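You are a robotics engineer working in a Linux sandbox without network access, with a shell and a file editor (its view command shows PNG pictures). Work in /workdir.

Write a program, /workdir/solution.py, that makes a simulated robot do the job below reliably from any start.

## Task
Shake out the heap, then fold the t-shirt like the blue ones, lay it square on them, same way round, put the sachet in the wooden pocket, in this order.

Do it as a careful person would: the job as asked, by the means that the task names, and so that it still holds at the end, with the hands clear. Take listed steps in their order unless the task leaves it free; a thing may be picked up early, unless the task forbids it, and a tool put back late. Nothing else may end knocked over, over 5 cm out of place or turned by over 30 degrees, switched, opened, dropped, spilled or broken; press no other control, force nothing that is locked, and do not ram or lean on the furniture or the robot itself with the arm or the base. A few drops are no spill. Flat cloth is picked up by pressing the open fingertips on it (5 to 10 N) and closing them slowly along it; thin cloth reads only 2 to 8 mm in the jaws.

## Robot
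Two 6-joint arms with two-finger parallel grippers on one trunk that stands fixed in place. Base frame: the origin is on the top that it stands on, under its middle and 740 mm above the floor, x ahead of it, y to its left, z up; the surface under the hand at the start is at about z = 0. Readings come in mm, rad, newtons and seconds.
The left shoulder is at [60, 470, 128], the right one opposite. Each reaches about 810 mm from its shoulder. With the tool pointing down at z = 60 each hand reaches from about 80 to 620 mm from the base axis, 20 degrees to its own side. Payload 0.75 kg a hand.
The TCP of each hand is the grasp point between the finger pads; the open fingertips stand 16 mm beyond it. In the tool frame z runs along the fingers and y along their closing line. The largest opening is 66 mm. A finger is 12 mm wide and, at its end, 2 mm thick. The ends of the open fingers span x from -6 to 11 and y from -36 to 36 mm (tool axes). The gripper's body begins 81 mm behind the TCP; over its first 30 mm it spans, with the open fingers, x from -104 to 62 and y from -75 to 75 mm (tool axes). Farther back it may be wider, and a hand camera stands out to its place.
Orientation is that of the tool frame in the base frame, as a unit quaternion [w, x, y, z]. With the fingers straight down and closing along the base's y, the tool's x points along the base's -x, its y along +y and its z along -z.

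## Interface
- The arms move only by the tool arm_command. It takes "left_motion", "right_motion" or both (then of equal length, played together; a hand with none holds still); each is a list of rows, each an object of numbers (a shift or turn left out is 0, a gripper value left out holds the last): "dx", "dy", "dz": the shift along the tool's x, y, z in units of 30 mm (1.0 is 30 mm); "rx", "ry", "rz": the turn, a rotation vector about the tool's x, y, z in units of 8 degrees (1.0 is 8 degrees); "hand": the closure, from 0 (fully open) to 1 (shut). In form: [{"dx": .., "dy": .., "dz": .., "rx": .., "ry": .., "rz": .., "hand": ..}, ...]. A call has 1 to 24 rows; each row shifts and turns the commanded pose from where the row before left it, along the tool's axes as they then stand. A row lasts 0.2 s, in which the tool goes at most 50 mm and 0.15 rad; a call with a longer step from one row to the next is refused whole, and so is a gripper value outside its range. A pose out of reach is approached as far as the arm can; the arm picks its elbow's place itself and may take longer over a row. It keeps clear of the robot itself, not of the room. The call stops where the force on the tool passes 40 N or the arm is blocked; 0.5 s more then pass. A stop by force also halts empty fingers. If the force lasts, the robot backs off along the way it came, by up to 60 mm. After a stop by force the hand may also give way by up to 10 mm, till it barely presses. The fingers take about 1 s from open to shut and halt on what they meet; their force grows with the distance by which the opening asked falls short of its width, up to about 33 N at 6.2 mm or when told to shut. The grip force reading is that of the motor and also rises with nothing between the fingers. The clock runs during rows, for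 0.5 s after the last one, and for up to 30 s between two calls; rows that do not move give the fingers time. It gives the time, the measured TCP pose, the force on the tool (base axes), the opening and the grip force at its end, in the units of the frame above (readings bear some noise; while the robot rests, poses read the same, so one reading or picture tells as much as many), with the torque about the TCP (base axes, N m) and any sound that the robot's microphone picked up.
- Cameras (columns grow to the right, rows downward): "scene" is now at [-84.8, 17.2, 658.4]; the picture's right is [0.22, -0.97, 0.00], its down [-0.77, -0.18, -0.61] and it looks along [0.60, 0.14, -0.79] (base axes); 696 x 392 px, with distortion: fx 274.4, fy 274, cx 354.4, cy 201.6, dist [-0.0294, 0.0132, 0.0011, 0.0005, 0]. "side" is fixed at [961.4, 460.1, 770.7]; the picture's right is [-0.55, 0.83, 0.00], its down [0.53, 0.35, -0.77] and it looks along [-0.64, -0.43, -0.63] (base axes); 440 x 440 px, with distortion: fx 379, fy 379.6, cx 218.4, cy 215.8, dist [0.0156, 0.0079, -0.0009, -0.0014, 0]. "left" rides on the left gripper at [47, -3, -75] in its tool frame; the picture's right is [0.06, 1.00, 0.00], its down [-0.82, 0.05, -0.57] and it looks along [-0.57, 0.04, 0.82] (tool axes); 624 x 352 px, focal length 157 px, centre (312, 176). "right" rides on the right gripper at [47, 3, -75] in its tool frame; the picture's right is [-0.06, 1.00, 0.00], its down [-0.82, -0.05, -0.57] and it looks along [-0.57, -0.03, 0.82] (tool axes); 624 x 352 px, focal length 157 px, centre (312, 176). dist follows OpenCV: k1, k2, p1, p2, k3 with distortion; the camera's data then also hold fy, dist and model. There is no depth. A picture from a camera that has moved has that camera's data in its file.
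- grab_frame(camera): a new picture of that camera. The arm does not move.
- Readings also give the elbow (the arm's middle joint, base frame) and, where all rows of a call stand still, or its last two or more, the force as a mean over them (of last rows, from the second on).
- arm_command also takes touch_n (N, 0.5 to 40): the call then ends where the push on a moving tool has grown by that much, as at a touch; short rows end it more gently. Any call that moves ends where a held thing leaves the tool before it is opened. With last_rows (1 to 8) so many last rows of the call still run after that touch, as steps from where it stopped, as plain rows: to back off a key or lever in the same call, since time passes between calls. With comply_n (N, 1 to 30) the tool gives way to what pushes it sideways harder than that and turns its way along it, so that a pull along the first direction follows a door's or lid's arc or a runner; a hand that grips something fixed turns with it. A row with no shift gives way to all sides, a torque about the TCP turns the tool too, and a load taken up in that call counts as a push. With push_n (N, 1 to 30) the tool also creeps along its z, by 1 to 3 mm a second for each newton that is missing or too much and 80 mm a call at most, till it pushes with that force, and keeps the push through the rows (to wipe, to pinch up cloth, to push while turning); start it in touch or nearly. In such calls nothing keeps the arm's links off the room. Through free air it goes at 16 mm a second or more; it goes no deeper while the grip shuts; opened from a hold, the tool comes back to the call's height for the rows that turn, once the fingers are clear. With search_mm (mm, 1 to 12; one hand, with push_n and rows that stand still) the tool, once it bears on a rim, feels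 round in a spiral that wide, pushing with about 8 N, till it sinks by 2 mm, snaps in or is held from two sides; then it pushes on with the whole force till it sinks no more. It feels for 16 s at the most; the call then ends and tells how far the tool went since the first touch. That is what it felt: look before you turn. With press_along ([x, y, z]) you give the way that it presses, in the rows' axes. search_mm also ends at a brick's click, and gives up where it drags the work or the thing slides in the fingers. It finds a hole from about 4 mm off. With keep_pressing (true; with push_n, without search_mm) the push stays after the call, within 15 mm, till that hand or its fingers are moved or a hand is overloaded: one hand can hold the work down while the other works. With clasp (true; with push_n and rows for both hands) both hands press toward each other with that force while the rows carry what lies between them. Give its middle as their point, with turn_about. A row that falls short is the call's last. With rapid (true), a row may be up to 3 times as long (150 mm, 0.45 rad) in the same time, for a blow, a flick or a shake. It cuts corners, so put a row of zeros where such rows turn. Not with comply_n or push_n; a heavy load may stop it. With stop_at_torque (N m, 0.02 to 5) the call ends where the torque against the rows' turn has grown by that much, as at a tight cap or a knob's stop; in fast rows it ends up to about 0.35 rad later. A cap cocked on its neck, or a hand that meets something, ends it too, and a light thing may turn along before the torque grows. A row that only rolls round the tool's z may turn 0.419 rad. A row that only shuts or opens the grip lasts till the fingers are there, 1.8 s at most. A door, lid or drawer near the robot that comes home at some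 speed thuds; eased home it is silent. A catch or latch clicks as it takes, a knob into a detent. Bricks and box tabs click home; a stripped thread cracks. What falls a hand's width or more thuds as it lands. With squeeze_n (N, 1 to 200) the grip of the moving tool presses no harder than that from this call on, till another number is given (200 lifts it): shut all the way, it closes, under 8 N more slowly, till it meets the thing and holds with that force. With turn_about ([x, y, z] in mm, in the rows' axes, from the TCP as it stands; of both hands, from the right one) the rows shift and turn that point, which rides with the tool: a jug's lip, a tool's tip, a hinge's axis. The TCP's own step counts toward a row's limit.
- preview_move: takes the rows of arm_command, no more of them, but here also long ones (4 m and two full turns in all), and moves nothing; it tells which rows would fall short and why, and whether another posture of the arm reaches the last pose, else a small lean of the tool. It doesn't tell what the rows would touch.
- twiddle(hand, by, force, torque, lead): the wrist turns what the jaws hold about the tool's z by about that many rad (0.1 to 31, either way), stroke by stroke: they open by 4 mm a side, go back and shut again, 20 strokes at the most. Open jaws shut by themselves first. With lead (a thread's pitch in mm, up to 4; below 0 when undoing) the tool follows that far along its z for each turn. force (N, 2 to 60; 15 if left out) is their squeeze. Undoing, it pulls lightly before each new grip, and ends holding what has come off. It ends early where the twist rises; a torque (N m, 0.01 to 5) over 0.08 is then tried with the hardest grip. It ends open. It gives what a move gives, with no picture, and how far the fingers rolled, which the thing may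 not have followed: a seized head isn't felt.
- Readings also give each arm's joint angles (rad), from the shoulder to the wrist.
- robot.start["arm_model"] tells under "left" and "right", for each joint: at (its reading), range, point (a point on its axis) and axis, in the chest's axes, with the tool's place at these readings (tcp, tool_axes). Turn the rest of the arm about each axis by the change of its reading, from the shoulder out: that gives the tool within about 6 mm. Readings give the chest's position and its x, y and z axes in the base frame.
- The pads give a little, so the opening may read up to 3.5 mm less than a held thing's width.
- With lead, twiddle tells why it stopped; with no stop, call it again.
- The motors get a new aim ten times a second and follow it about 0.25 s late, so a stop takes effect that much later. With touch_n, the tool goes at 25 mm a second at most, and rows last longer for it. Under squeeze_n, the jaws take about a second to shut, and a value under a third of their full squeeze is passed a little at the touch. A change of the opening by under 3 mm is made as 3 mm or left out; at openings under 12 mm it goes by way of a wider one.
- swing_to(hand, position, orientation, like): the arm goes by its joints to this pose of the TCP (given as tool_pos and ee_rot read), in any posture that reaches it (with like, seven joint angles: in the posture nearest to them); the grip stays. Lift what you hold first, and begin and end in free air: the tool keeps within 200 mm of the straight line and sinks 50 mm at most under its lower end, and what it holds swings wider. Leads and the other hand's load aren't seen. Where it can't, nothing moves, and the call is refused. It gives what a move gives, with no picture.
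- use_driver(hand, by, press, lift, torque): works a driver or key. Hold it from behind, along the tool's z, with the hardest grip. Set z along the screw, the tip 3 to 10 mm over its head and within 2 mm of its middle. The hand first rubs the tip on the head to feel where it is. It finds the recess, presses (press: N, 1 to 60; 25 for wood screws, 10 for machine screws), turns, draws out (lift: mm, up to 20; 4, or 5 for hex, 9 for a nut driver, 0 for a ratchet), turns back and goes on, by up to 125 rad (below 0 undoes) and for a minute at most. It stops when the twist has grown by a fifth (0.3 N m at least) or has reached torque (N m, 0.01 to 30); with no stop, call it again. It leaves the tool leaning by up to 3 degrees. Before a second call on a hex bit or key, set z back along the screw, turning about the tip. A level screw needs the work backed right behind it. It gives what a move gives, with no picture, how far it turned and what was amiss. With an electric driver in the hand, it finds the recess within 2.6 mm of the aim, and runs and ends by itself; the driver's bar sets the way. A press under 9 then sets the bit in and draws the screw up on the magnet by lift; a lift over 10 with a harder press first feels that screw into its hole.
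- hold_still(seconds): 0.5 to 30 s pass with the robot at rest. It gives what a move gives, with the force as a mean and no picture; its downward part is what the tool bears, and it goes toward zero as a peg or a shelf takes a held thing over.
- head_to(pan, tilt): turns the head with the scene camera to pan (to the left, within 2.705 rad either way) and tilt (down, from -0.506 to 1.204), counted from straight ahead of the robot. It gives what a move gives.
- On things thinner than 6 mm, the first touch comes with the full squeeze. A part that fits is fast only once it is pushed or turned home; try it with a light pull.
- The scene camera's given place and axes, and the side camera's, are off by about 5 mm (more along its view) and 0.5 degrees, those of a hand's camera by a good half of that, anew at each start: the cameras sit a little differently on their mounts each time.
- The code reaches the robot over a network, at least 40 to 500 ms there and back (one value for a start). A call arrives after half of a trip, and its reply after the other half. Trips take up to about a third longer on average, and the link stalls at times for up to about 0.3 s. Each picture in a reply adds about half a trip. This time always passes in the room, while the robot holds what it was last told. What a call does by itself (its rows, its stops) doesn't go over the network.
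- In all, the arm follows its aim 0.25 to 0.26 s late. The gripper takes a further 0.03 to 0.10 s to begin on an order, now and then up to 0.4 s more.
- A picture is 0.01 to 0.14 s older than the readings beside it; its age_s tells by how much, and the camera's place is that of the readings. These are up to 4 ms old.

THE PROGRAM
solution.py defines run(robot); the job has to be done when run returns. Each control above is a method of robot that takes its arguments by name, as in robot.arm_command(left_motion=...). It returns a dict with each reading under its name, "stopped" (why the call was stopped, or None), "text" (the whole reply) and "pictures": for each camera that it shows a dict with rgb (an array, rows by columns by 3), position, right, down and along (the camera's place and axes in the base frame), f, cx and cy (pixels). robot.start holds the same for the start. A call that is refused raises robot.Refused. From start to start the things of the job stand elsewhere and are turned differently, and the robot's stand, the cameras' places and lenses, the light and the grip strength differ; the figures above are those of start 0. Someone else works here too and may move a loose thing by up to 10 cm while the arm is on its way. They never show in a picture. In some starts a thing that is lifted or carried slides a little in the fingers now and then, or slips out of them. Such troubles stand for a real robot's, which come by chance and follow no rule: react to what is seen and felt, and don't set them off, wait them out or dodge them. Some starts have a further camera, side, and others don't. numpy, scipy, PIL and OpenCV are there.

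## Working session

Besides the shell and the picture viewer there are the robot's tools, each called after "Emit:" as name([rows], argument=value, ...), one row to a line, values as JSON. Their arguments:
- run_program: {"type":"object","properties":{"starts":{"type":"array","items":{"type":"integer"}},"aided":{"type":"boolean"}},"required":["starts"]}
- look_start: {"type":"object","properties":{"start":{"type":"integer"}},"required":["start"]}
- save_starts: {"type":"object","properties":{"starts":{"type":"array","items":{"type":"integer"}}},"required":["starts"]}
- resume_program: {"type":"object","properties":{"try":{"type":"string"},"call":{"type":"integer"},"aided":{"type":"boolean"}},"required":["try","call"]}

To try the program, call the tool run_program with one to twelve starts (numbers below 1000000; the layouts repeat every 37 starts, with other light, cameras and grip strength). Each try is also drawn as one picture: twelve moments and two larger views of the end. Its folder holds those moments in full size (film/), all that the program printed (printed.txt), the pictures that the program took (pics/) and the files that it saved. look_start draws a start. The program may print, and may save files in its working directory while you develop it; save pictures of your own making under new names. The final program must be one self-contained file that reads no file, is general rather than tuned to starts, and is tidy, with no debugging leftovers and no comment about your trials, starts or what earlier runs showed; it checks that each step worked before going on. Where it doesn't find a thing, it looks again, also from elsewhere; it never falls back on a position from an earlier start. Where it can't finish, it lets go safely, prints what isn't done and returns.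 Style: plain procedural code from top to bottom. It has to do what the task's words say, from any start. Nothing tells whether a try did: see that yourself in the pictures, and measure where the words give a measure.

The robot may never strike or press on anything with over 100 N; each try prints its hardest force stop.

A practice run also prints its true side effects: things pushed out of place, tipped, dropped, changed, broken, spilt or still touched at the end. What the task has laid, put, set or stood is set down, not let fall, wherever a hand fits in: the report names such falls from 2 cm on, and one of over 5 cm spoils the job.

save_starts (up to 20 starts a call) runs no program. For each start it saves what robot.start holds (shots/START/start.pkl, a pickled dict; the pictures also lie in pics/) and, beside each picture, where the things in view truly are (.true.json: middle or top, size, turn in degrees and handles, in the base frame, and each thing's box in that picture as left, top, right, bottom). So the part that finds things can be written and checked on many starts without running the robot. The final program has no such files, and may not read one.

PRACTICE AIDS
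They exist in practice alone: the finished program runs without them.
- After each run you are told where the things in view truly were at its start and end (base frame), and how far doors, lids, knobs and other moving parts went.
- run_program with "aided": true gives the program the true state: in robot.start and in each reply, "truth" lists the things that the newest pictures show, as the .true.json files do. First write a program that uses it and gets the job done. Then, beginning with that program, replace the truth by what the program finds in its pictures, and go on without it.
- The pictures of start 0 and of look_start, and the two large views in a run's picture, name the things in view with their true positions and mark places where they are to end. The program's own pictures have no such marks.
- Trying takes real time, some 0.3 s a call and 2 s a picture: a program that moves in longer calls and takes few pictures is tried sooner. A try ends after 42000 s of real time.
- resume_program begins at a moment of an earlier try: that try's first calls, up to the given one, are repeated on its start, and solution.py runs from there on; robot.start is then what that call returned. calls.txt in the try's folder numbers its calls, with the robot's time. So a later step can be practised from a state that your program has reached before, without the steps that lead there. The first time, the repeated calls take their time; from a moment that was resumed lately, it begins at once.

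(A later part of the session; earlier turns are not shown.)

View /workdir/view/a.png

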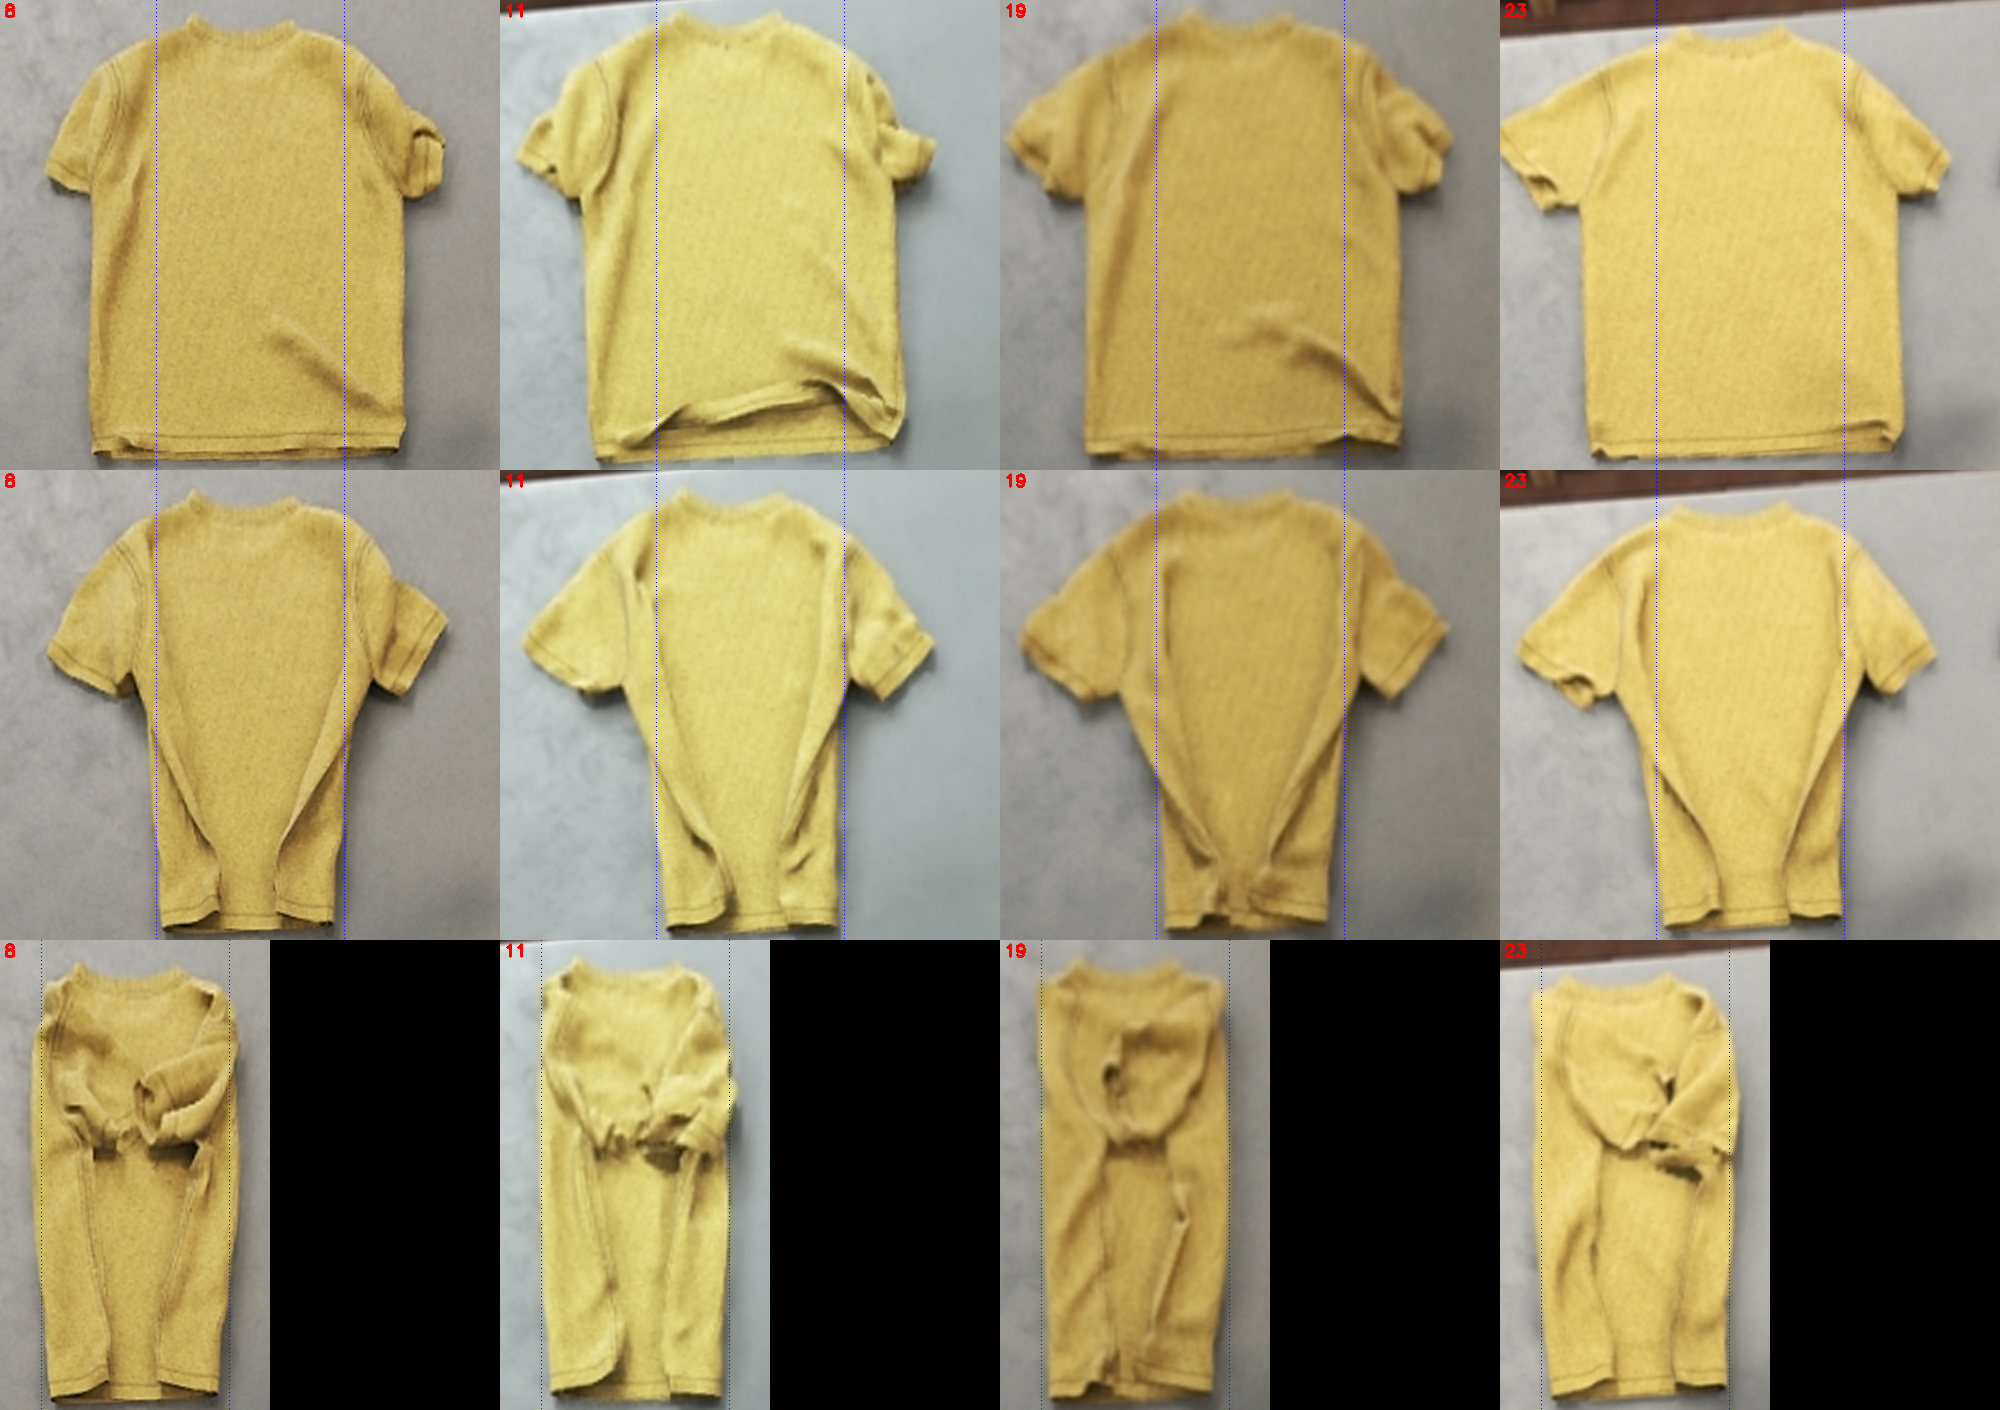

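View /workdir/view/b.png

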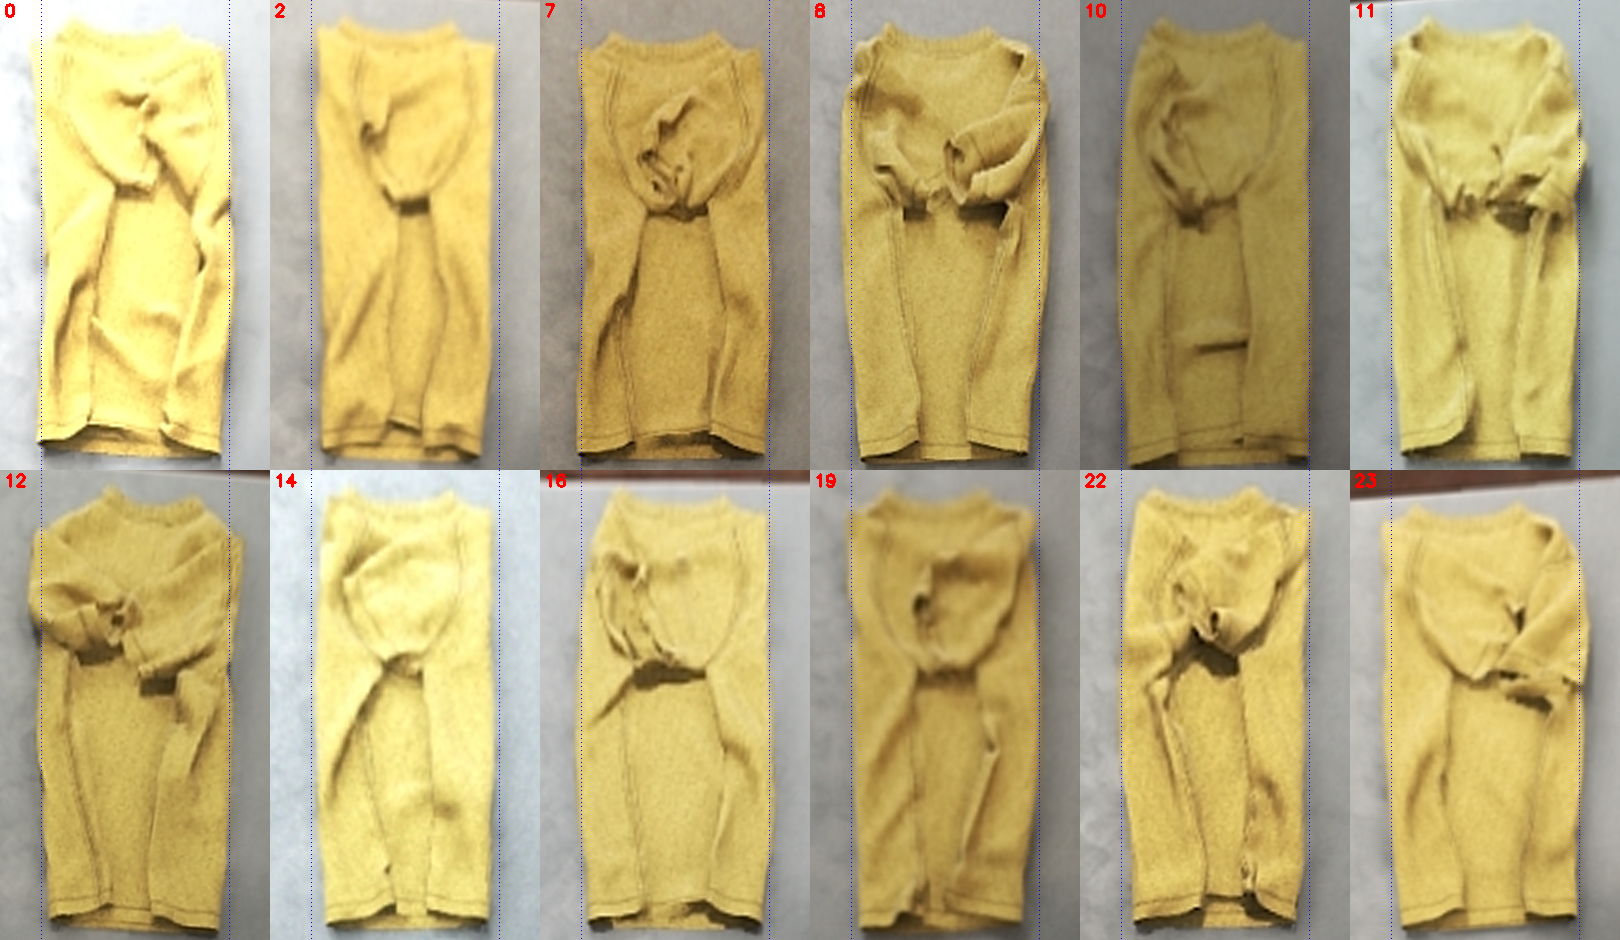

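```bash
cd /workdir; K=waist N=4 python3 dev/strips.py runs/020_start{0,2,7,8,10,11,12,14,16,19,22,23}; for s in 0 2 7 8 10 11 12 14 16 19 22 23; do echo $s $(grep -h "fold " runs/020_start$s/log.txt | tail -n +3); done
```

```text
0 fold left [270. 198.] [310. 215.] -41 fold right [315. 160.] [315. 160.] 14
2 fold left [269. 194.] [312. 217.] -43 fold right [275. 196.] [298. 197.] -23
7 fold left [265. 202.] [286. 213.] -39 fold right [272. 194.] [283. 201.] -27
8 fold left [251. 173.] [267. 176.] -2 fold right [285. 172.] [280. 174.] 0
10 fold left [259. 179.] [276. 206.] -32 fold right [277. 194.] [310. 212.] -38
11 fold left [271. 189.] [273. 191.] -17 fold right [253. 165.] [253. 165.] 9
12 fold left [288. 178.] [321. 173.] 1 fold right [257. 183.] [280. 185.] -11
14 fold left [267. 197.] [287. 211.] -37 fold right [281. 199.] [309. 218.] -44
16 fold left [300. 174.] [300. 174.] 0 fold right [274. 195.] [296. 209.] -35
19 fold left [265. 201.] [293. 212.] -38 fold right [278. 175.] [299. 181.] -7
22 fold left [316. 162.] [316. 162.] 12 fold right [290. 198.] [317. 208.] -34
23 fold left [262. 193.] [288. 215.] -41 fold right [248. 161.] [248. 161.] 13
```

View /workdir/view/m.png

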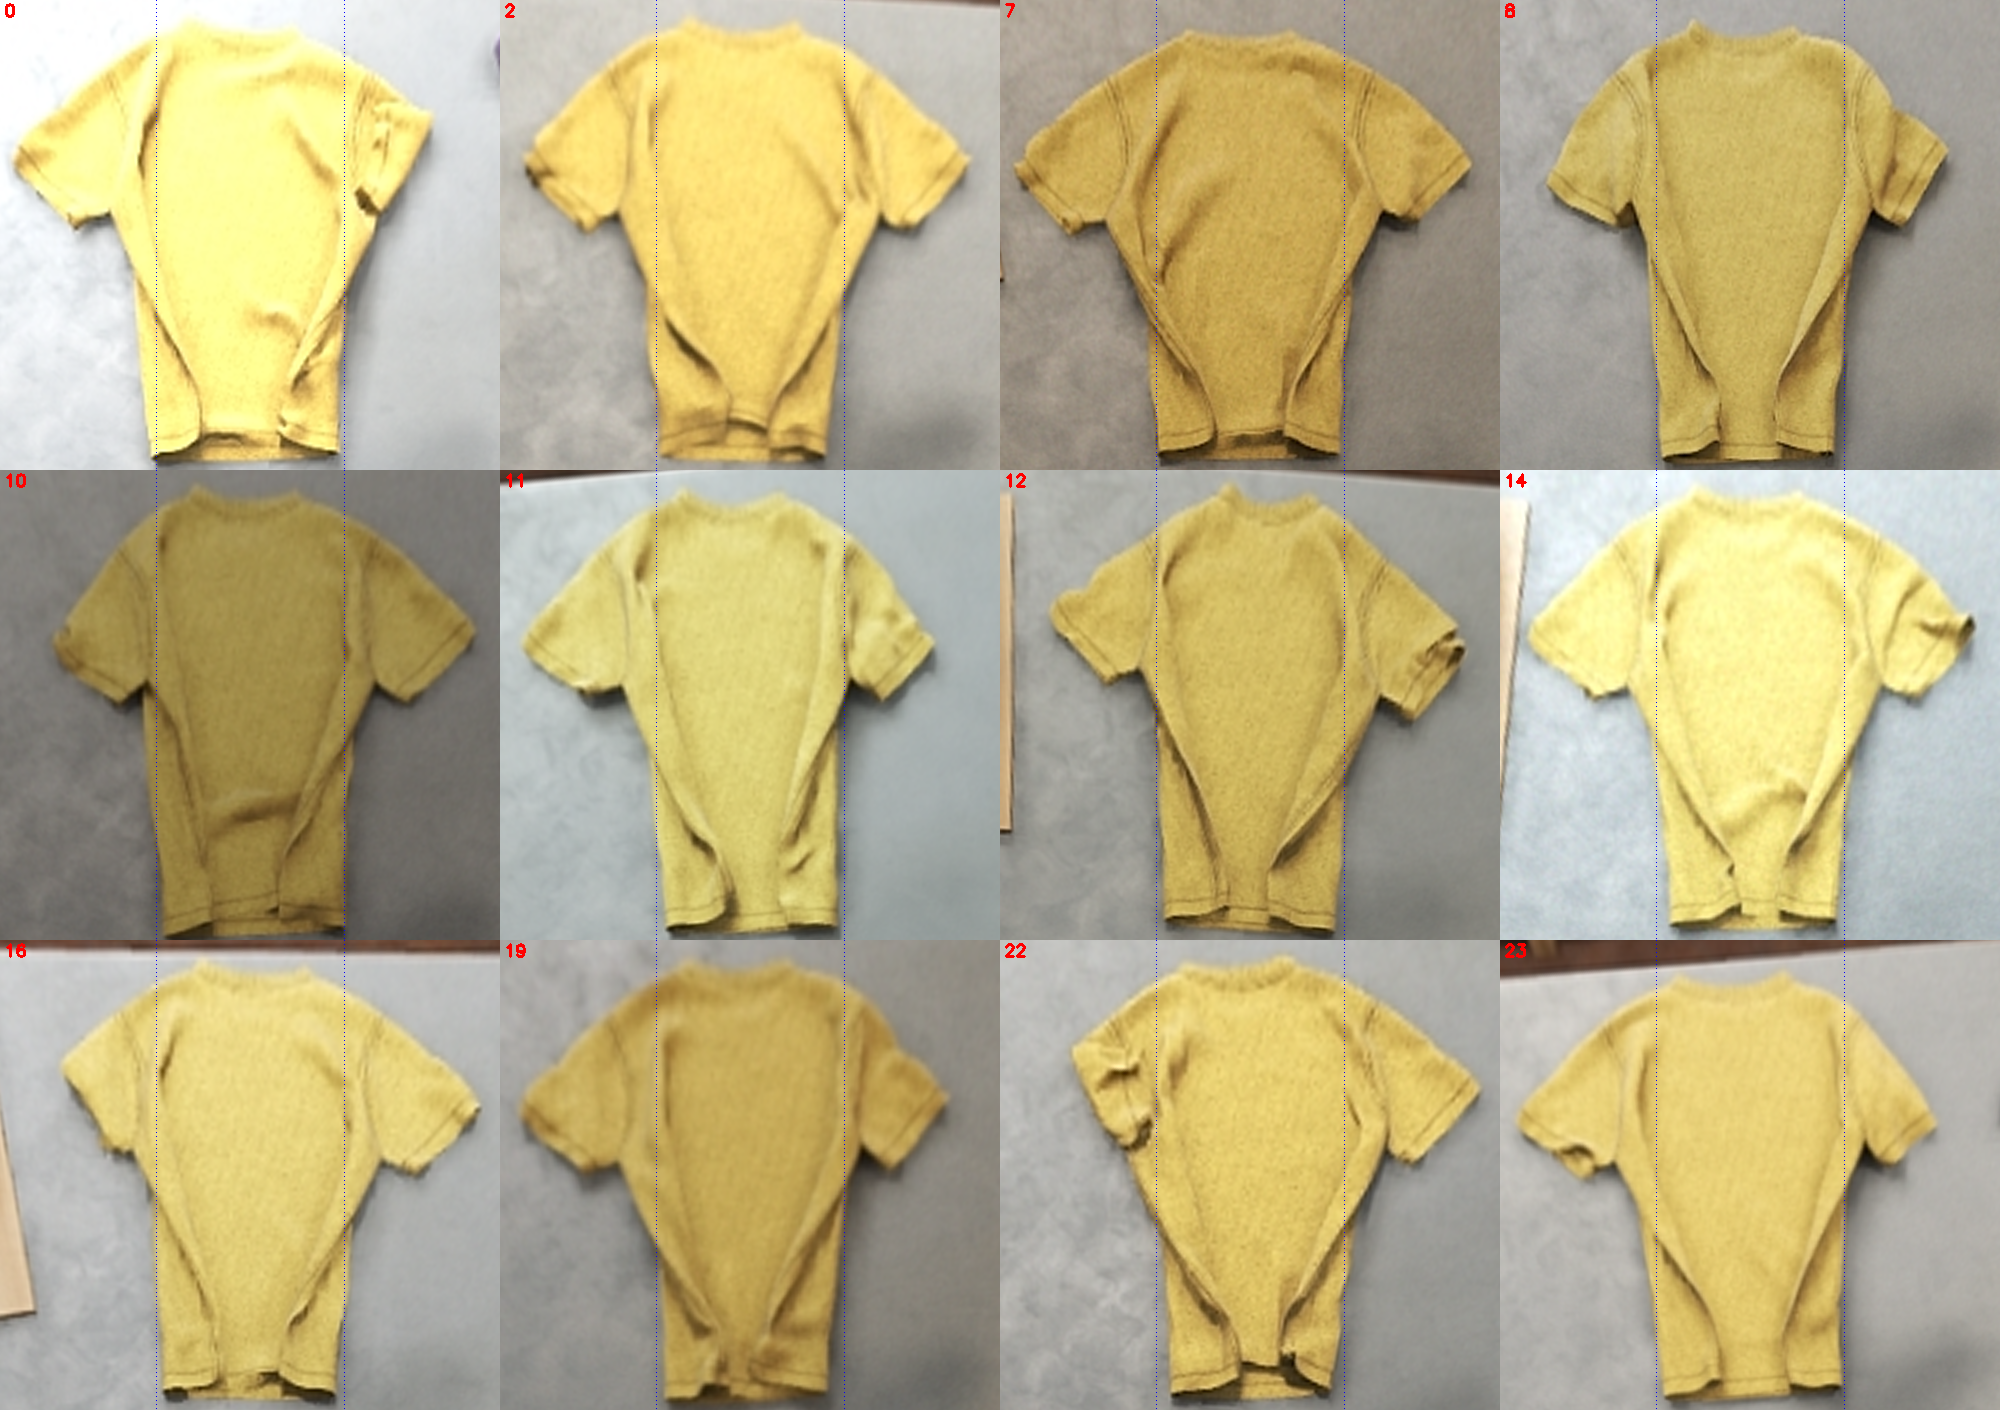

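```bash
cd /workdir; grep -n "CORNER\|LAY_" src_C/a_head.py; sed -n '/^def lift_corners/,/^def lies_square/p' src_C/c_steps.py; sed -n '/^def edge_grip/,/^def put_back/p' src_C/c_steps.py | head -120
```

```text
32:CORNER_BITE, CORNER_INSET = 36., 30.        # the grip on a corner of the folded shirt
33:CORNER_YAW, CORNER_PITCH = 55., 24.
34:LAY_YAW, LAY_PITCH, LAY_HEIGHT = 45., 22., 14.      # the hands as they set it on the pile
def lift_corners(shirt, frame, collar):
    """Grip all layers at both shoulders and lift a little. Gives the frame between the grips and half their span."""
    half = {hand: np.clip(reach_at(half_outline(shirt, frame, hand), collar - 85), 85, 102) for hand in HANDS}
    frame, todo = frame + on_level(scene_error(), 0), HANDS
    for deeper, gap, steeper, least in ((0, 8, 0, 3), (4, 11, -7, 3), (7, 12, 4, 0.7), (4, 14, -12, 0.7)):
        hover({hand: corner_grip(hand, frame, collar - 54, half[hand] - 28, 35, 8, 25, 26, 24) for hand in todo}, 64)
        grips, bite = {}, CORNER_BITE + deeper
        for hand in todo:
            u, v = find_corner(hand, frame, collar, half[hand]) - (CORNER_INSET, bite * along(CORNER_YAW)[1])
            grips[hand] = corner_grip(hand, frame, u, v, bite, gap, CORNER_YAW, 6, CORNER_PITCH + steeper)
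        go({hand: [point(grip['middle'], 52, grip['R'], closure(grip['span']))] for hand, grip in grips.items()})
        press_and_shut(grips, 5.)
        peek('side', *todo)  #dev
        todo = [hand for hand in todo if opening(hand) < least]
        if not todo:
            low = dict(S['aim'])
            middle = vec(*(aim('left') + aim('right'))[:2] / 2, frame[2])
            span = norm(aim('left') - aim('right')) / 2 + 10

            def lifted(hand, back, z, share):
                return way(hand, spot(middle, hand, -back, span), z, blend(low[hand][1], hanging(hand, frame), share))

            play(route({hand: [lifted(hand, 5, 40, 0.1), lifted(hand, 22, 100, 0.5)] for hand in HANDS}, 30))
            peek('side')  #dev
            todo = [hand for hand in HANDS if shoulder_hangs(hand) or not holds(hand)]
            if not todo:
                return middle, span
            go({hand: [lifted(hand, 0, 40, 0.1), lifted(hand, -4, 10, 0)] for hand in HANDS}, 25)
        log('   SCOOP AGAIN', todo)  #dev
        let_go(todo, 30, {hand: 20 * along(frame[2] + CORNER_YAW * SIDE[hand]) for hand in todo}, stay_near=True)
    raise RuntimeError('the fingers do not get all layers of the folded t-shirt')


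def lay_on_pile(middle, span, hang, collar, pile):
    """Lift the folded shirt till it hangs, set its fold on the pile's far end and lay the shoulders toward the robot.

    The fold is hang mm below the fingers, and the collar ends collar mm beyond them.
    """
    carry({hand: [way(hand, spot(middle, hand, -back, span), z, hanging(hand, middle))
                  for back, z in ((70, hang - 15), (110, PILE_TOP + hang + 45))] for hand in HANDS}, 35)
    peek('side', 'scene')  #dev
    end = (collar - hang) / 2
    fold = end + hang
    log('   hang', round(hang), 'collar', round(collar), 'span', round(span), 'pile', np.round(pile, 1))  #dev

    def follow(*stations):
        ways = {}
        for hand, tilt, last_tilt in (('left', 30, 8), ('right', 42, 20)):
            upright, off = facing(pile[2] - 90 * SIDE[hand], tilt), np.clip(lag(hand), -20, 20) * (1, 1, 0.85)
            last = tipped(facing(pile[2] - (90 + LAY_YAW) * SIDE[hand], last_tilt), pile[2] - LAY_YAW * SIDE[hand],
                          LAY_PITCH)
            ways[hand] = [way(hand, spot(pile, hand, u, span) - off[:2], PILE_TOP + z - off[2],
                              blend(upright, last, share), None, pace) for u, z, share, pace in stations]
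        carry(ways)
        log('   lag', {h: np.round(lag(h)) for h in HANDS})  #dev

    def arc(angle, slack):
        up, back = (hang - slack) * along(angle)
        return fold - back, 6 + up, (angle - 15) / 70, 26

    follow((fold + 14, hang + 50, 0, 35), (fold + 14, hang + 30, 0, 12))
    peek('side', 'scene')  #dev
    follow((fold + 10, hang - 12, 0, 15), arc(15, 14))
    follow(arc(35, 12), arc(52, 10))
    follow(arc(70, 7), (end + 8, 34, 1, 20))
    peek('side', 'scene')  #dev
    follow((end, LAY_HEIGHT, 1, 10))
    show('set')  #dev
    peek('side', 'left', 'right')  #dev
    let_go(HANDS, 34, {hand: 32 * along(pile[2] + (180 - LAY_YAW) * SIDE[hand]) for hand in HANDS})


def lies_square(pile):
def edge_grip(hand, edge, out, bite, gap, tilt, pitch, follow=0.35):
    """A grip across an edge: one fingertip bite mm in on the cloth, the other gap mm outside it and lower."""
    head = max(heading(perp(out)), heading(-perp(out)), key=lambda a: along(a) @ along(0.7 * bearing(hand, edge)))
    R = leaning(hand, [on_level(edge, -8), on_level(edge + 8 * along(head), 50)], head, tilt, (heading(-out), pitch))
    return {'middle': edge + out * (gap - bite) / 2, 'R': R, 'span': (bite + gap) / np.cos(np.radians(pitch)),
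            'rise': (bite + gap) / 2 * np.tan(np.radians(pitch)),
            'draw': -out * (follow * (bite + gap) + 4 * give(hand, edge)),
            'peek': along(head) * max(0, 14 - 0.7 * np.degrees(np.arccos(-R[2, 2])))}


def give(hand, p):
    """By how many mm the arm yields to a newton there."""
    return distance(hand, p) / 375


def hover(grips, z):
    """Hold the open hands over their grips so that their cameras see them."""
    ways = {}
    for hand, grip in grips.items():
        p = grip['middle'] + grip['peek']
        ways[hand] = [way(hand, 0.85 * p + 0.15 * aim(hand)[:2], z + 55, grip['R'], closure(grip['span']), FAST),
                      way(hand, p, z, grip['R'])]
    go(ways)


def press_and_shut(grips, surface):
    """Press the open fingertips down till the force shows it, and close them slowly along the table."""
    level = {hand: max(surface, grip['rise']) for hand, grip in grips.items()}
    go({hand: [point(grip['middle'], level[hand] + 18, grip['R'], closure(grip['span']))]
        for hand, grip in grips.items()}, 14)
    log('   lag', {h: np.round(lag(h), 1) for h in grips}, 'F', {h: force(h)[2] for h in grips})  #dev
    ways = {}
    for hand, grip in grips.items():
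        p, off = grip['middle'], np.clip(lag(hand), -6, (6, 6, 8))
        ways[hand] = [point(p - off[:2] - 1.5 * along(bearing(hand, p)), level[hand] - off[2] - 4 * give(hand, p),
                            grip['R'])]
    for _ in range(4):
        play(route(ways, 9))
        show('down', ways)  #dev
        ways = {hand: [point(p, p[2] - min(11 - force(hand)[2], 8) * give(hand, p), R)]
                for hand, (p, R) in S['aim'].items() if hand in grips and force(hand)[2] < 6.5}
        if not ways:
            break
    paths = {}
    for hand, grip in grips.items():
        p, R = S['aim'][hand]
        p = p - (0, 0, (np.clip(10 - force(hand)[2], 0, 8) - np.clip(force(hand)[2] - 18, 0, 6) / 2) * give(hand, p))
        draw = on_level(grip['draw'], surface - level[hand])
        paths[hand] = [(p, R, S['closed'][hand])] + [(p + draw * k, R, 1.) for k in (0.05, 0.3, 0.65, 1, 1, 1)]
        S['pinched'][hand] = grip['middle'], R
    S['squeeze'] = 30
    play(paths)
    S['squeeze'] = 200
    if any(holds(hand) and S['reading'][hand + '_grip_force'] < 10 for hand in grips):
        set_fingers(grips, 1.)
    show('pinch', grips)  #dev


def pinch_edges(shirt, edges, bite, pitch=4., tilts=(0, 0), surface=2.):
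    """Pinch the shirt at edges, each given as a point, the way out and, next to a corner, the way to that corner.

    Gives the pinched points as the scene camera would place them.
    """
    todo, pinched = list(edges), {}
    for deeper, gap, steeper in ((0, 9, 0), (3, 5, -6), (7, 11, 5)):
        grips = {hand: edge_grip(hand, edges[hand][0] + S['offset'][hand], edges[hand][1], bite + deeper, gap, tilt,
                                 pitch + steeper) for hand, tilt in zip(HANDS, tilts) if hand in todo}
        hover(grips, surface + 38)
        for hand, grip in grips.items():
            edge, out, to_corner = edges[hand]
            c = colours(hand_picture(hand), surface + 1.5)
            match_shirt(hand, c, shirt, edge)
            edge = edge + S['offset'][hand]
            if to_corner is not None:
                edge = edge + unit(to_corner) * (
                    edge_along(c, edge - 0.8 * bite * out + to_corner, unit(to_corner), 16) or 0)
            edge = edge + out * (edge_along(c, edge, out, 16 + 2 * deeper) or 0)
            log('   edge', hand, np.round(edge - S['offset'][hand] - edges[hand][0], 1))  #dev
            grip['middle'] = edge + out * (gap - bite - deeper) / 2
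            pinched[hand] = edge - S['offset'][hand] - out * (bite + deeper)
        press_and_shut(grips, surface)
        todo = [hand for hand in todo if not holds(hand)]
        if not todo:
            return pinched
        log('   MISSED', todo)  #dev
    raise RuntimeError('the fingers get no hold of the t-shirt')


def put_back():
```

```bash
cd /workdir; for s in 0 2 7 8 11 22 16 19 14 23; do echo "=== $s"; sed -n '/^== .* packet/,$p' runs/020_start$s/log.txt | grep -v "truth\|^  *\[{" | sed -n '/corner/,$p' | cut -c1-150 | head -34; done | head -260
```

```text
=== 0
   corner left 21 100
   corner right 35 100
   match left [-20. -12.] miss 0.038
   edge left -1.0
   edge left -2.0
   match right [10. -4.] miss 0.036
   edge right -1.0
   edge right 2.0
   lag {'left': array([0.5, 2.4, 1.4]), 'right': array([0.5, 0.4, 5. ])} F {'left': np.float64(0.4), 'right': np.float64(1.9)}
[down] t=170.8
    l tip=[154.6  27.8  18.4] err=[ 2.8 -2.6  5.8] F=[-0.2, -1.2, 2.0] w=49.7 g=0.1
    r tip=[ 175.7 -142.4   17.2] err=[2.7 2.  7.5] F=[0.6, 2.3, 2.1] w=49.3 g=0.0
[down] t=171.8
    l tip=[154.3  26.6  15.2] err=[ 2.5 -3.9 12.2] F=[-4.5, 8.8, 18.6] w=49.9 g=0.7
    r tip=[ 175.8 -141.5   14.6] err=[ 2.8  2.9 12.2] F=[-5.9, -10.1, 21.0] w=49.3 g=0.0
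[pinch] t=173.8
    l tip=[170.1   9.4   6.4] err=[ 0.2 -2.3 10.4] F=[-3.0, 5.5, 8.6] w=3.7 g=33.2
    r tip=[ 194.5 -129.6    4.1] err=[0.7 0.8 7.8] F=[-2.8, -5.1, 9.2] w=1.8 g=32.8
   behind 0.0 w [3.7, 1.8] T -0.6
   behind 0.0 w [3.5, 1.8] T -4.0
   scene error [-10.   -5.7]
   hang 198 collar 34 span 80 pile [371.9 195.6 -12.6]
   lag {'left': array([-0.,  0.,  2.]), 'right': array([-2., -1.,  5.])} T -1.3
   lag {'left': array([ 4.,  0., -7.]), 'right': array([  1.,  -0., -12.])} T -0.0
   lag {'left': array([ 2., -1., -1.]), 'right': array([  0.,  -1., -18.])} T 3.1
Traceback (most recent call last):
  File "solution.py", line 1474, in run
    try: _run(robot); log('end',S['reading']['time_s'])
         ~~~~^^^^^^^
  File "solution.py", line 1414, in run
    if not fold_onto_pile():
           ~~~~~~~~~~~~~~^^
  File "solution.py", line 1310, in fold_onto_pile
    lay_on_pile(pile + on_level(scene_error(), 0), *hold)
=== 2
   corner left 37 95
   corner right 34 91
   match left [-10.  -6.] miss 0.038
   edge left 0.0
   edge left -1.0
   match right [-4. -4.] miss 0.046
   edge right -1.0
   edge right 0.0
   lag {'left': array([2. , 1.4, 1.7]), 'right': array([ 0.1, -3.4,  2.7])} F {'left': np.float64(0.5), 'right': np.float64(0.4)}
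[down] t=172.2
    l tip=[161.5  15.1  20.1] err=[ 4.1 -2.4  7.7] F=[0.4, -0.1, 2.2] w=49.8 g=0.2
    r tip=[ 171.6 -145.5   19. ] err=[2.  1.5 6.9] F=[-0.2, 1.3, 2.9] w=49.6 g=0.1
[down] t=173.5
    l tip=[161.3  14.4  14.5] err=[ 3.9 -3.1 12.1] F=[-3.4, 9.4, 18.5] w=49.8 g=0.1
    r tip=[ 171.8 -144.5   12.1] err=[2.2 2.6 7.3] F=[-1.5, 0.1, 3.4] w=49.6 g=0.5
[down] t=174.6
    r tip=[ 172.3 -143.6   12.6] err=[ 2.6  3.4 14.7] F=[-8.2, -15.9, 27.1] w=49.6 g=0.3
[pinch] t=176.8
    l tip=[177.1   0.5   2.8] err=[-1.4 -1.2  7.7] F=[-3.4, 5.0, 7.9] w=1.7 g=33.2
    r tip=[ 188.7 -129.9    1.7] err=[0.7 0.1 8.5] F=[-3.5, -5.4, 8.1] w=2.0 g=32.7
   behind 2076.0 w [1.7, 2.0] T -0.2
   SCOOP AGAIN
   corner left 71 98
   corner right 44 93
Traceback (most recent call last):
  File "solution.py", line 1474, in run
    try: _run(robot); log('end',S['reading']['time_s'])
         ~~~~^^^^^^^
  File "solution.py", line 1414, in run
    if not fold_onto_pile():
           ~~~~~~~~~~~~~~^^
  File "solution.py", line 1308, in fold_onto_pile
    hold = lift_corners(frame)
  File "solution.py", line 1235, in lift_corners
=== 7
   corner left 27 103
   corner right 32 97
   match left [12. 16.] miss 0.012
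   edge left 0.0
   edge left -2.0
   match right [8. 2.] miss 0.037
   edge right -1.0
   edge right 0.0
   lag {'left': array([1.1, 1.2, 3.5]), 'right': array([1. , 4.6, 5.8])} F {'left': np.float64(0.7), 'right': np.float64(1.8)}
[down] t=141.9
    l tip=[188.8  54.2  14.1] err=[ 4.5 -4.5  8.5] F=[1.2, -0.5, 1.5] w=45.9 g=0.2
    r tip=[ 182.7 -138.1   11.2] err=[3.  5.7 7.6] F=[-3.1, -1.7, 10.1] w=46.6 g=0.3
[down] t=142.9
    l tip=[188.7  55.    7.8] err=[ 4.4 -3.7 11.3] F=[-2.5, 6.9, 16.7] w=46.2 g=0.7
[pinch] t=144.9
    l tip=[204.9  41.3  -0.8] err=[ 1.1 -0.3  6.4] F=[-2.2, 4.6, 4.0] w=2.0 g=32.6
    r tip=[ 199.9 -129.5    3.4] err=[ 0.5 -1.5  3.5] F=[-2.9, -3.7, 3.9] w=1.7 g=32.7
   behind 0.0 w [2.0, 1.4] T 0.4
   MISHAP RuntimeError: a hand lost what it held
[mishap] t=149.1
    l tip=[371.8  48.1 295.2] err=[-3.3  2.1  3.7] F=[-5.3, 4.2, -3.7] w=2.0 g=33.1
    r tip=[ 369.3 -142.   290.1] err=[-1.8 -2.3 -1.4] F=[-4.1, -2.0, -3.2] w=0.7 g=33.3
== 161.1 board [198.7 243.6 -12.8] goal [317.1 308.4  11.4]
   board [198.7 243.6 -12.8] by hand [210.7 264.6 -15.8]
[wall] t=167.1
    l tip=[190.1 204.1  12.3] err=[ 2.3 -4.7  6.3] F=[0.5, -1.1, 4.1] w=6.1 g=33.1
   at [318.52020313 313.387123     9.97872267] goal [317.10574324 308.35159467  11.37119832]
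== 172.6 board [317.9 313.5   9.7] goal [317.1 308.4  11.4]
== 172.6 shake out None hem 10.9 area 46184.0 print False
   place [165. -55.] room 93
   lag {'left': array([ 5.5, -2.9,  8.6]), 'right': array([-2.1, -5. ,  1.4])} F {'left': np.float64(1.2), 'right': np.float64(0.3)}
[down] t=178.9
    l tip=[259.1  61.    4.5] err=[ 5.3 -3.2  9.5] F=[0.9, -1.0, 1.7] w=36.0 g=0.1
    r tip=[502.2 -80.4  10.3] err=[ 1.3 -2.4 10.2] F=[-5.6, -5.9, 5.3] w=35.7 g=0.1
=== 8
   corner left 42 109
   corner right 63 106
   match left [0. 8.] miss 0.017
   edge left -4.0
   edge left 2.0
   match right [-6. 28.] miss 0.027
   edge right 9.0
   edge right -11.0
   lag {'left': array([-0.7,  3. ,  0.2]), 'right': array([ 0.3, -2.4,  2.8])} F {'left': np.float64(-0.3), 'right': np.float64(0.6)}
[down] t=145.5
    l tip=[177.5  46.9  13.2] err=[ 1.5 -0.6  4.2] F=[-0.8, 0.3, 2.2] w=46.6 g=0.1
    r tip=[ 200.5 -130.4   13.8] err=[3.5 4.  7.3] F=[0.9, 0.6, 2.0] w=46.8 g=0.0
[down] t=146.6
    l tip=[178.   46.7  13.2] err=[ 2.  -0.8 13.5] F=[-5.2, 17.6, 27.6] w=47.7 g=3.1
    r tip=[ 200.7 -130.2   10.5] err=[ 3.8  4.2 11.6] F=[-5.9, -6.4, 24.6] w=47.1 g=1.6
[pinch] t=148.6
    l tip=[195.6  30.6   4.4] err=[0.  0.6 4.8] F=[-1.7, 3.9, 2.9] w=0.0 g=25.9
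    r tip=[ 217.8 -118.5    5.3] err=[0.9 0.3 7.2] F=[-3.3, -5.6, 8.7] w=3.6 g=33.0
   MISSED ['left']
   match left [6. 2.] miss 0.029
   edge left -6.0
   edge left 1.0
   lag {'left': array([-0.1,  3. ,  1.7])} F {'left': np.float64(1.3)}
[down] t=152.9
    l tip=[187.4  35.5  10.4] err=[ 2.4 -1.5  6.6] F=[-1.9, 5.1, 11.4] w=44.2 g=0.5
[pinch] t=154.9
    l tip=[203.3  20.3   6.3] err=[-0.8  0.4  3.5] F=[-2.8, 4.5, 2.8] w=1.9 g=32.7
   behind 7976.0 w [1.8, 3.4] T 0.0
   SCOOP AGAIN
   corner left 58 106
   corner right 65 102
   match left [-2.  8.] miss 0.03
   edge left -10.0
   edge left 4.0
=== 11
   corner left 32 91
   corner right 29 91
   match left [0. 8.] miss 0.011
   edge left -2.0
   edge left 2.0
   match right [14.  0.] miss 0.03
   edge right -2.0
   edge right -1.0
   lag {'left': array([-0.5,  4.7,  0.5]), 'right': array([ 0.2, -1.9,  1.8])} F {'left': np.float64(2.4), 'right': np.float64(3.0)}
[down] t=167.4
    l tip=[167.5  28.2  11.8] err=[1.1 3.9 3.3] F=[-0.3, 3.3, 1.8] w=46.6 g=0.1
    r tip=[ 171.2 -141.7   11.1] err=[ 2.2 -0.6  3.4] F=[-0.3, -0.8, 0.7] w=45.9 g=0.0
[down] t=168.5
    l tip=[168.4  24.6  10.9] err=[ 2.1  0.3 12.2] F=[-1.8, 9.2, 16.2] w=47.3 g=1.6
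    r tip=[ 170.9 -141.9    7.7] err=[ 1.9 -0.8  7.4] F=[-5.9, -11.7, 27.6] w=45.9 g=0.3
[pinch] t=170.6
    l tip=[185.1   5.7   3.8] err=[-0.3 -0.5  8.7] F=[-3.1, 5.2, 6.9] w=1.7 g=33.1
    r tip=[ 189.6 -130.3    0.5] err=[ 0.4 -4.1  1.1] F=[-1.9, -4.0, 5.1] w=1.0 g=32.4
   behind 0.0 w [1.7, 0.7] T 0.8
   SCOOP AGAIN
   corner left 34 94
   corner right 32 86
   match left [0. 8.] miss 0.021
   edge left -2.0
   edge left 1.0
   match right [10.  0.] miss 0.035
   edge right -2.0
   edge right 0.0
   lag {'left': array([-0.5,  6. , -0.1]), 'right': array([-0.2, -1. ,  4.1])} F {'left': np.float64(1.0), 'right': np.float64(2.3)}
[down] t=185.6
    l tip=[171.   31.4   6.7] err=[1.6 6.3 2. ] F=[-2.1, 6.8, 6.1] w=44.5 g=0.4
    r tip=[ 169.2 -137.9    4.4] err=[ 0.8 -0.5  4. ] F=[-0.2, 0.3, 1.9] w=44.9 g=0.1
Traceback (most recent call last):
  File "solution.py", line 1474, in run
=== 22
   corner left 30 99
   corner right 55 95
   match left [ 0. 10.] miss 0.02
   edge left -1.0
   edge left 0.0
   match right [-6.  8.] miss 0.022
   edge right 3.0
   edge right -3.0
   lag {'left': array([ 0.7, -0.1,  6.1]), 'right': array([0.2, 2.8, 7.8])} F {'left': np.float64(2.6), 'right': np.float64(3.9)}
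[down] t=141.8
    l tip=[165.5  37.5  10.2] err=[ 2.2 -1.4  6.9] F=[-1.1, 3.0, 6.7] w=46.9 g=0.0
    r tip=[ 200.1 -141.    11.5] err=[0.9 4.1 9.9] F=[-5.8, -6.3, 22.8] w=46.9 g=1.0
[pinch] t=143.8
    l tip=[184.3  24.4   1.4] err=[-0.5  0.8  5.7] F=[-2.3, 5.0, 4.7] w=1.8 g=30.3
    r tip=[ 216.2 -127.5    5.1] err=[-1.1 -0.2  4.9] F=[-3.0, -4.4, 3.5] w=2.2 g=31.2
   behind 2580.0 w [1.8, 2.2] T 0.2
   SCOOP AGAIN
   corner left 39 112
   corner right 68 108
   match left [2. 8.] miss 0.026
   edge left 1.0
   edge left 0.0
   match right [-8. 10.] miss 0.018
   edge right 0.0
   edge right 0.0
   lag {'left': array([-0.7,  4.8,  1.7]), 'right': array([-0.1, -0.9,  4.9])} F {'left': np.float64(0.8), 'right': np.float64(1.7)}
[down] t=157.9
    l tip=[175.7  50.4   7.3] err=[1.2 2.4 3.9] F=[-1.6, 2.4, 2.3] w=44.7 g=0.0
    r tip=[ 209.8 -145.4    7.9] err=[1.5 2.9 8.3] F=[-1.8, -1.6, 11.7] w=44.4 g=0.9
[down] t=159.0
    l tip=[176.2  49.5   6.3] err=[ 1.7  1.5 12.2] F=[-2.5, 16.5, 24.6] w=46.0 g=4.4
[pinch] t=161.0
    l tip=[195.   34.3   2.4] err=[-0.8  1.4  5.2] F=[-1.6, 3.7, 2.1] w=2.2 g=31.3
    r tip=[ 225.4 -130.8    4.5] err=[-1.  -0.3  5.2] F=[-3.2, -5.4, 3.2] w=2.9 g=30.7
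=== 16
   corner left 24 98
   corner right 25 97
   match left [-12.  -6.] miss 0.014
   edge left 0.0
   edge left 2.0
   match right [ 6. -6.] miss 0.012
   edge right -2.0
   edge right 2.0
   lag {'left': array([ 0.4, -0.8,  9.6]), 'right': array([0. , 2.2, 6.4])} F {'left': np.float64(2.1), 'right': np.float64(2.4)}
[down] t=182.2
    l tip=[160.2  37.   17.2] err=[ 1.  -2.1 11.2] F=[-4.7, 7.4, 16.2] w=50.0 g=0.3
    r tip=[ 174.3 -138.6   14.9] err=[1.7 4.1 6.7] F=[-0.6, 1.0, 2.6] w=49.6 g=0.0
   STOPPED 183.6 stopped in row 1 (right hand): the force on the tool passed its limit at 44 N (the readings are from after the stop); the commanded p
[down] t=183.6
    r tip=[ 173.9 -138.7   14. ] err=[0. 0. 0.] F=[-1.5, -3.6, 7.7] w=49.2 g=0.1
[down] t=184.8
    l tip=[161.3  35.   17.5] err=[ 2.1 -4.  20.8] F=[-2.5, 4.1, 9.1] w=50.2 g=0.9
[down] t=185.8
    r tip=[ 174.8 -136.6   14.8] err=[1.  2.1 7.5] F=[-6.2, -10.8, 19.9] w=49.6 g=1.2
Traceback (most recent call last):
  File "solution.py", line 1474, in run
    try: _run(robot); log('end',S['reading']['time_s'])
         ~~~~^^^^^^^
  File "solution.py", line 1414, in run
    if not fold_onto_pile():
           ~~~~~~~~~~~~~~^^
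  File "solution.py", line 1308, in fold_onto_pile
    hold = lift_corners(frame)
  File "solution.py", line 1235, in lift_corners
    pinched = pinch_edges(shirt, end_corners(shirt, frame, -1, PACKET_GRIP), PACKET_PITCH + steeper, near_tilts(frame), 5., 0.5)
  File "solution.py", line 812, in pinch_edges
    press_and_shut(grips, surface)
    ~~~~~~~~~~~~~~^^^^^^^^^^^^^^^^
  File "solution.py", line 781, in press_and_shut
=== 19
   corner left 42 111
   corner right 68 105
   match left [ -6. -18.] miss 0.039
   edge left 3.0
   edge left 0.0
   match right [ 8. -8.] miss 0.039
   edge right 5.0
   edge right -2.0
   lag {'left': array([0.5, 1.6, 1.8]), 'right': array([2.5, 2. , 6.9])} F {'left': np.float64(1.0), 'right': np.float64(1.8)}
[down] t=180.7
    l tip=[175.8  27.5  19.7] err=[ 2.6 -2.4  7.4] F=[-0.1, -0.2, 3.0] w=49.7 g=0.1
    r tip=[ 208.  -169.3   16.2] err=[4.5 2.7 8.3] F=[-1.0, 1.3, 2.9] w=49.2 g=0.1
   STOPPED 182.3 stopped in row 2 (right hand): the force on the tool passed its limit at 45 N (the readings are from after the stop); the commanded p
[down] t=182.3
```

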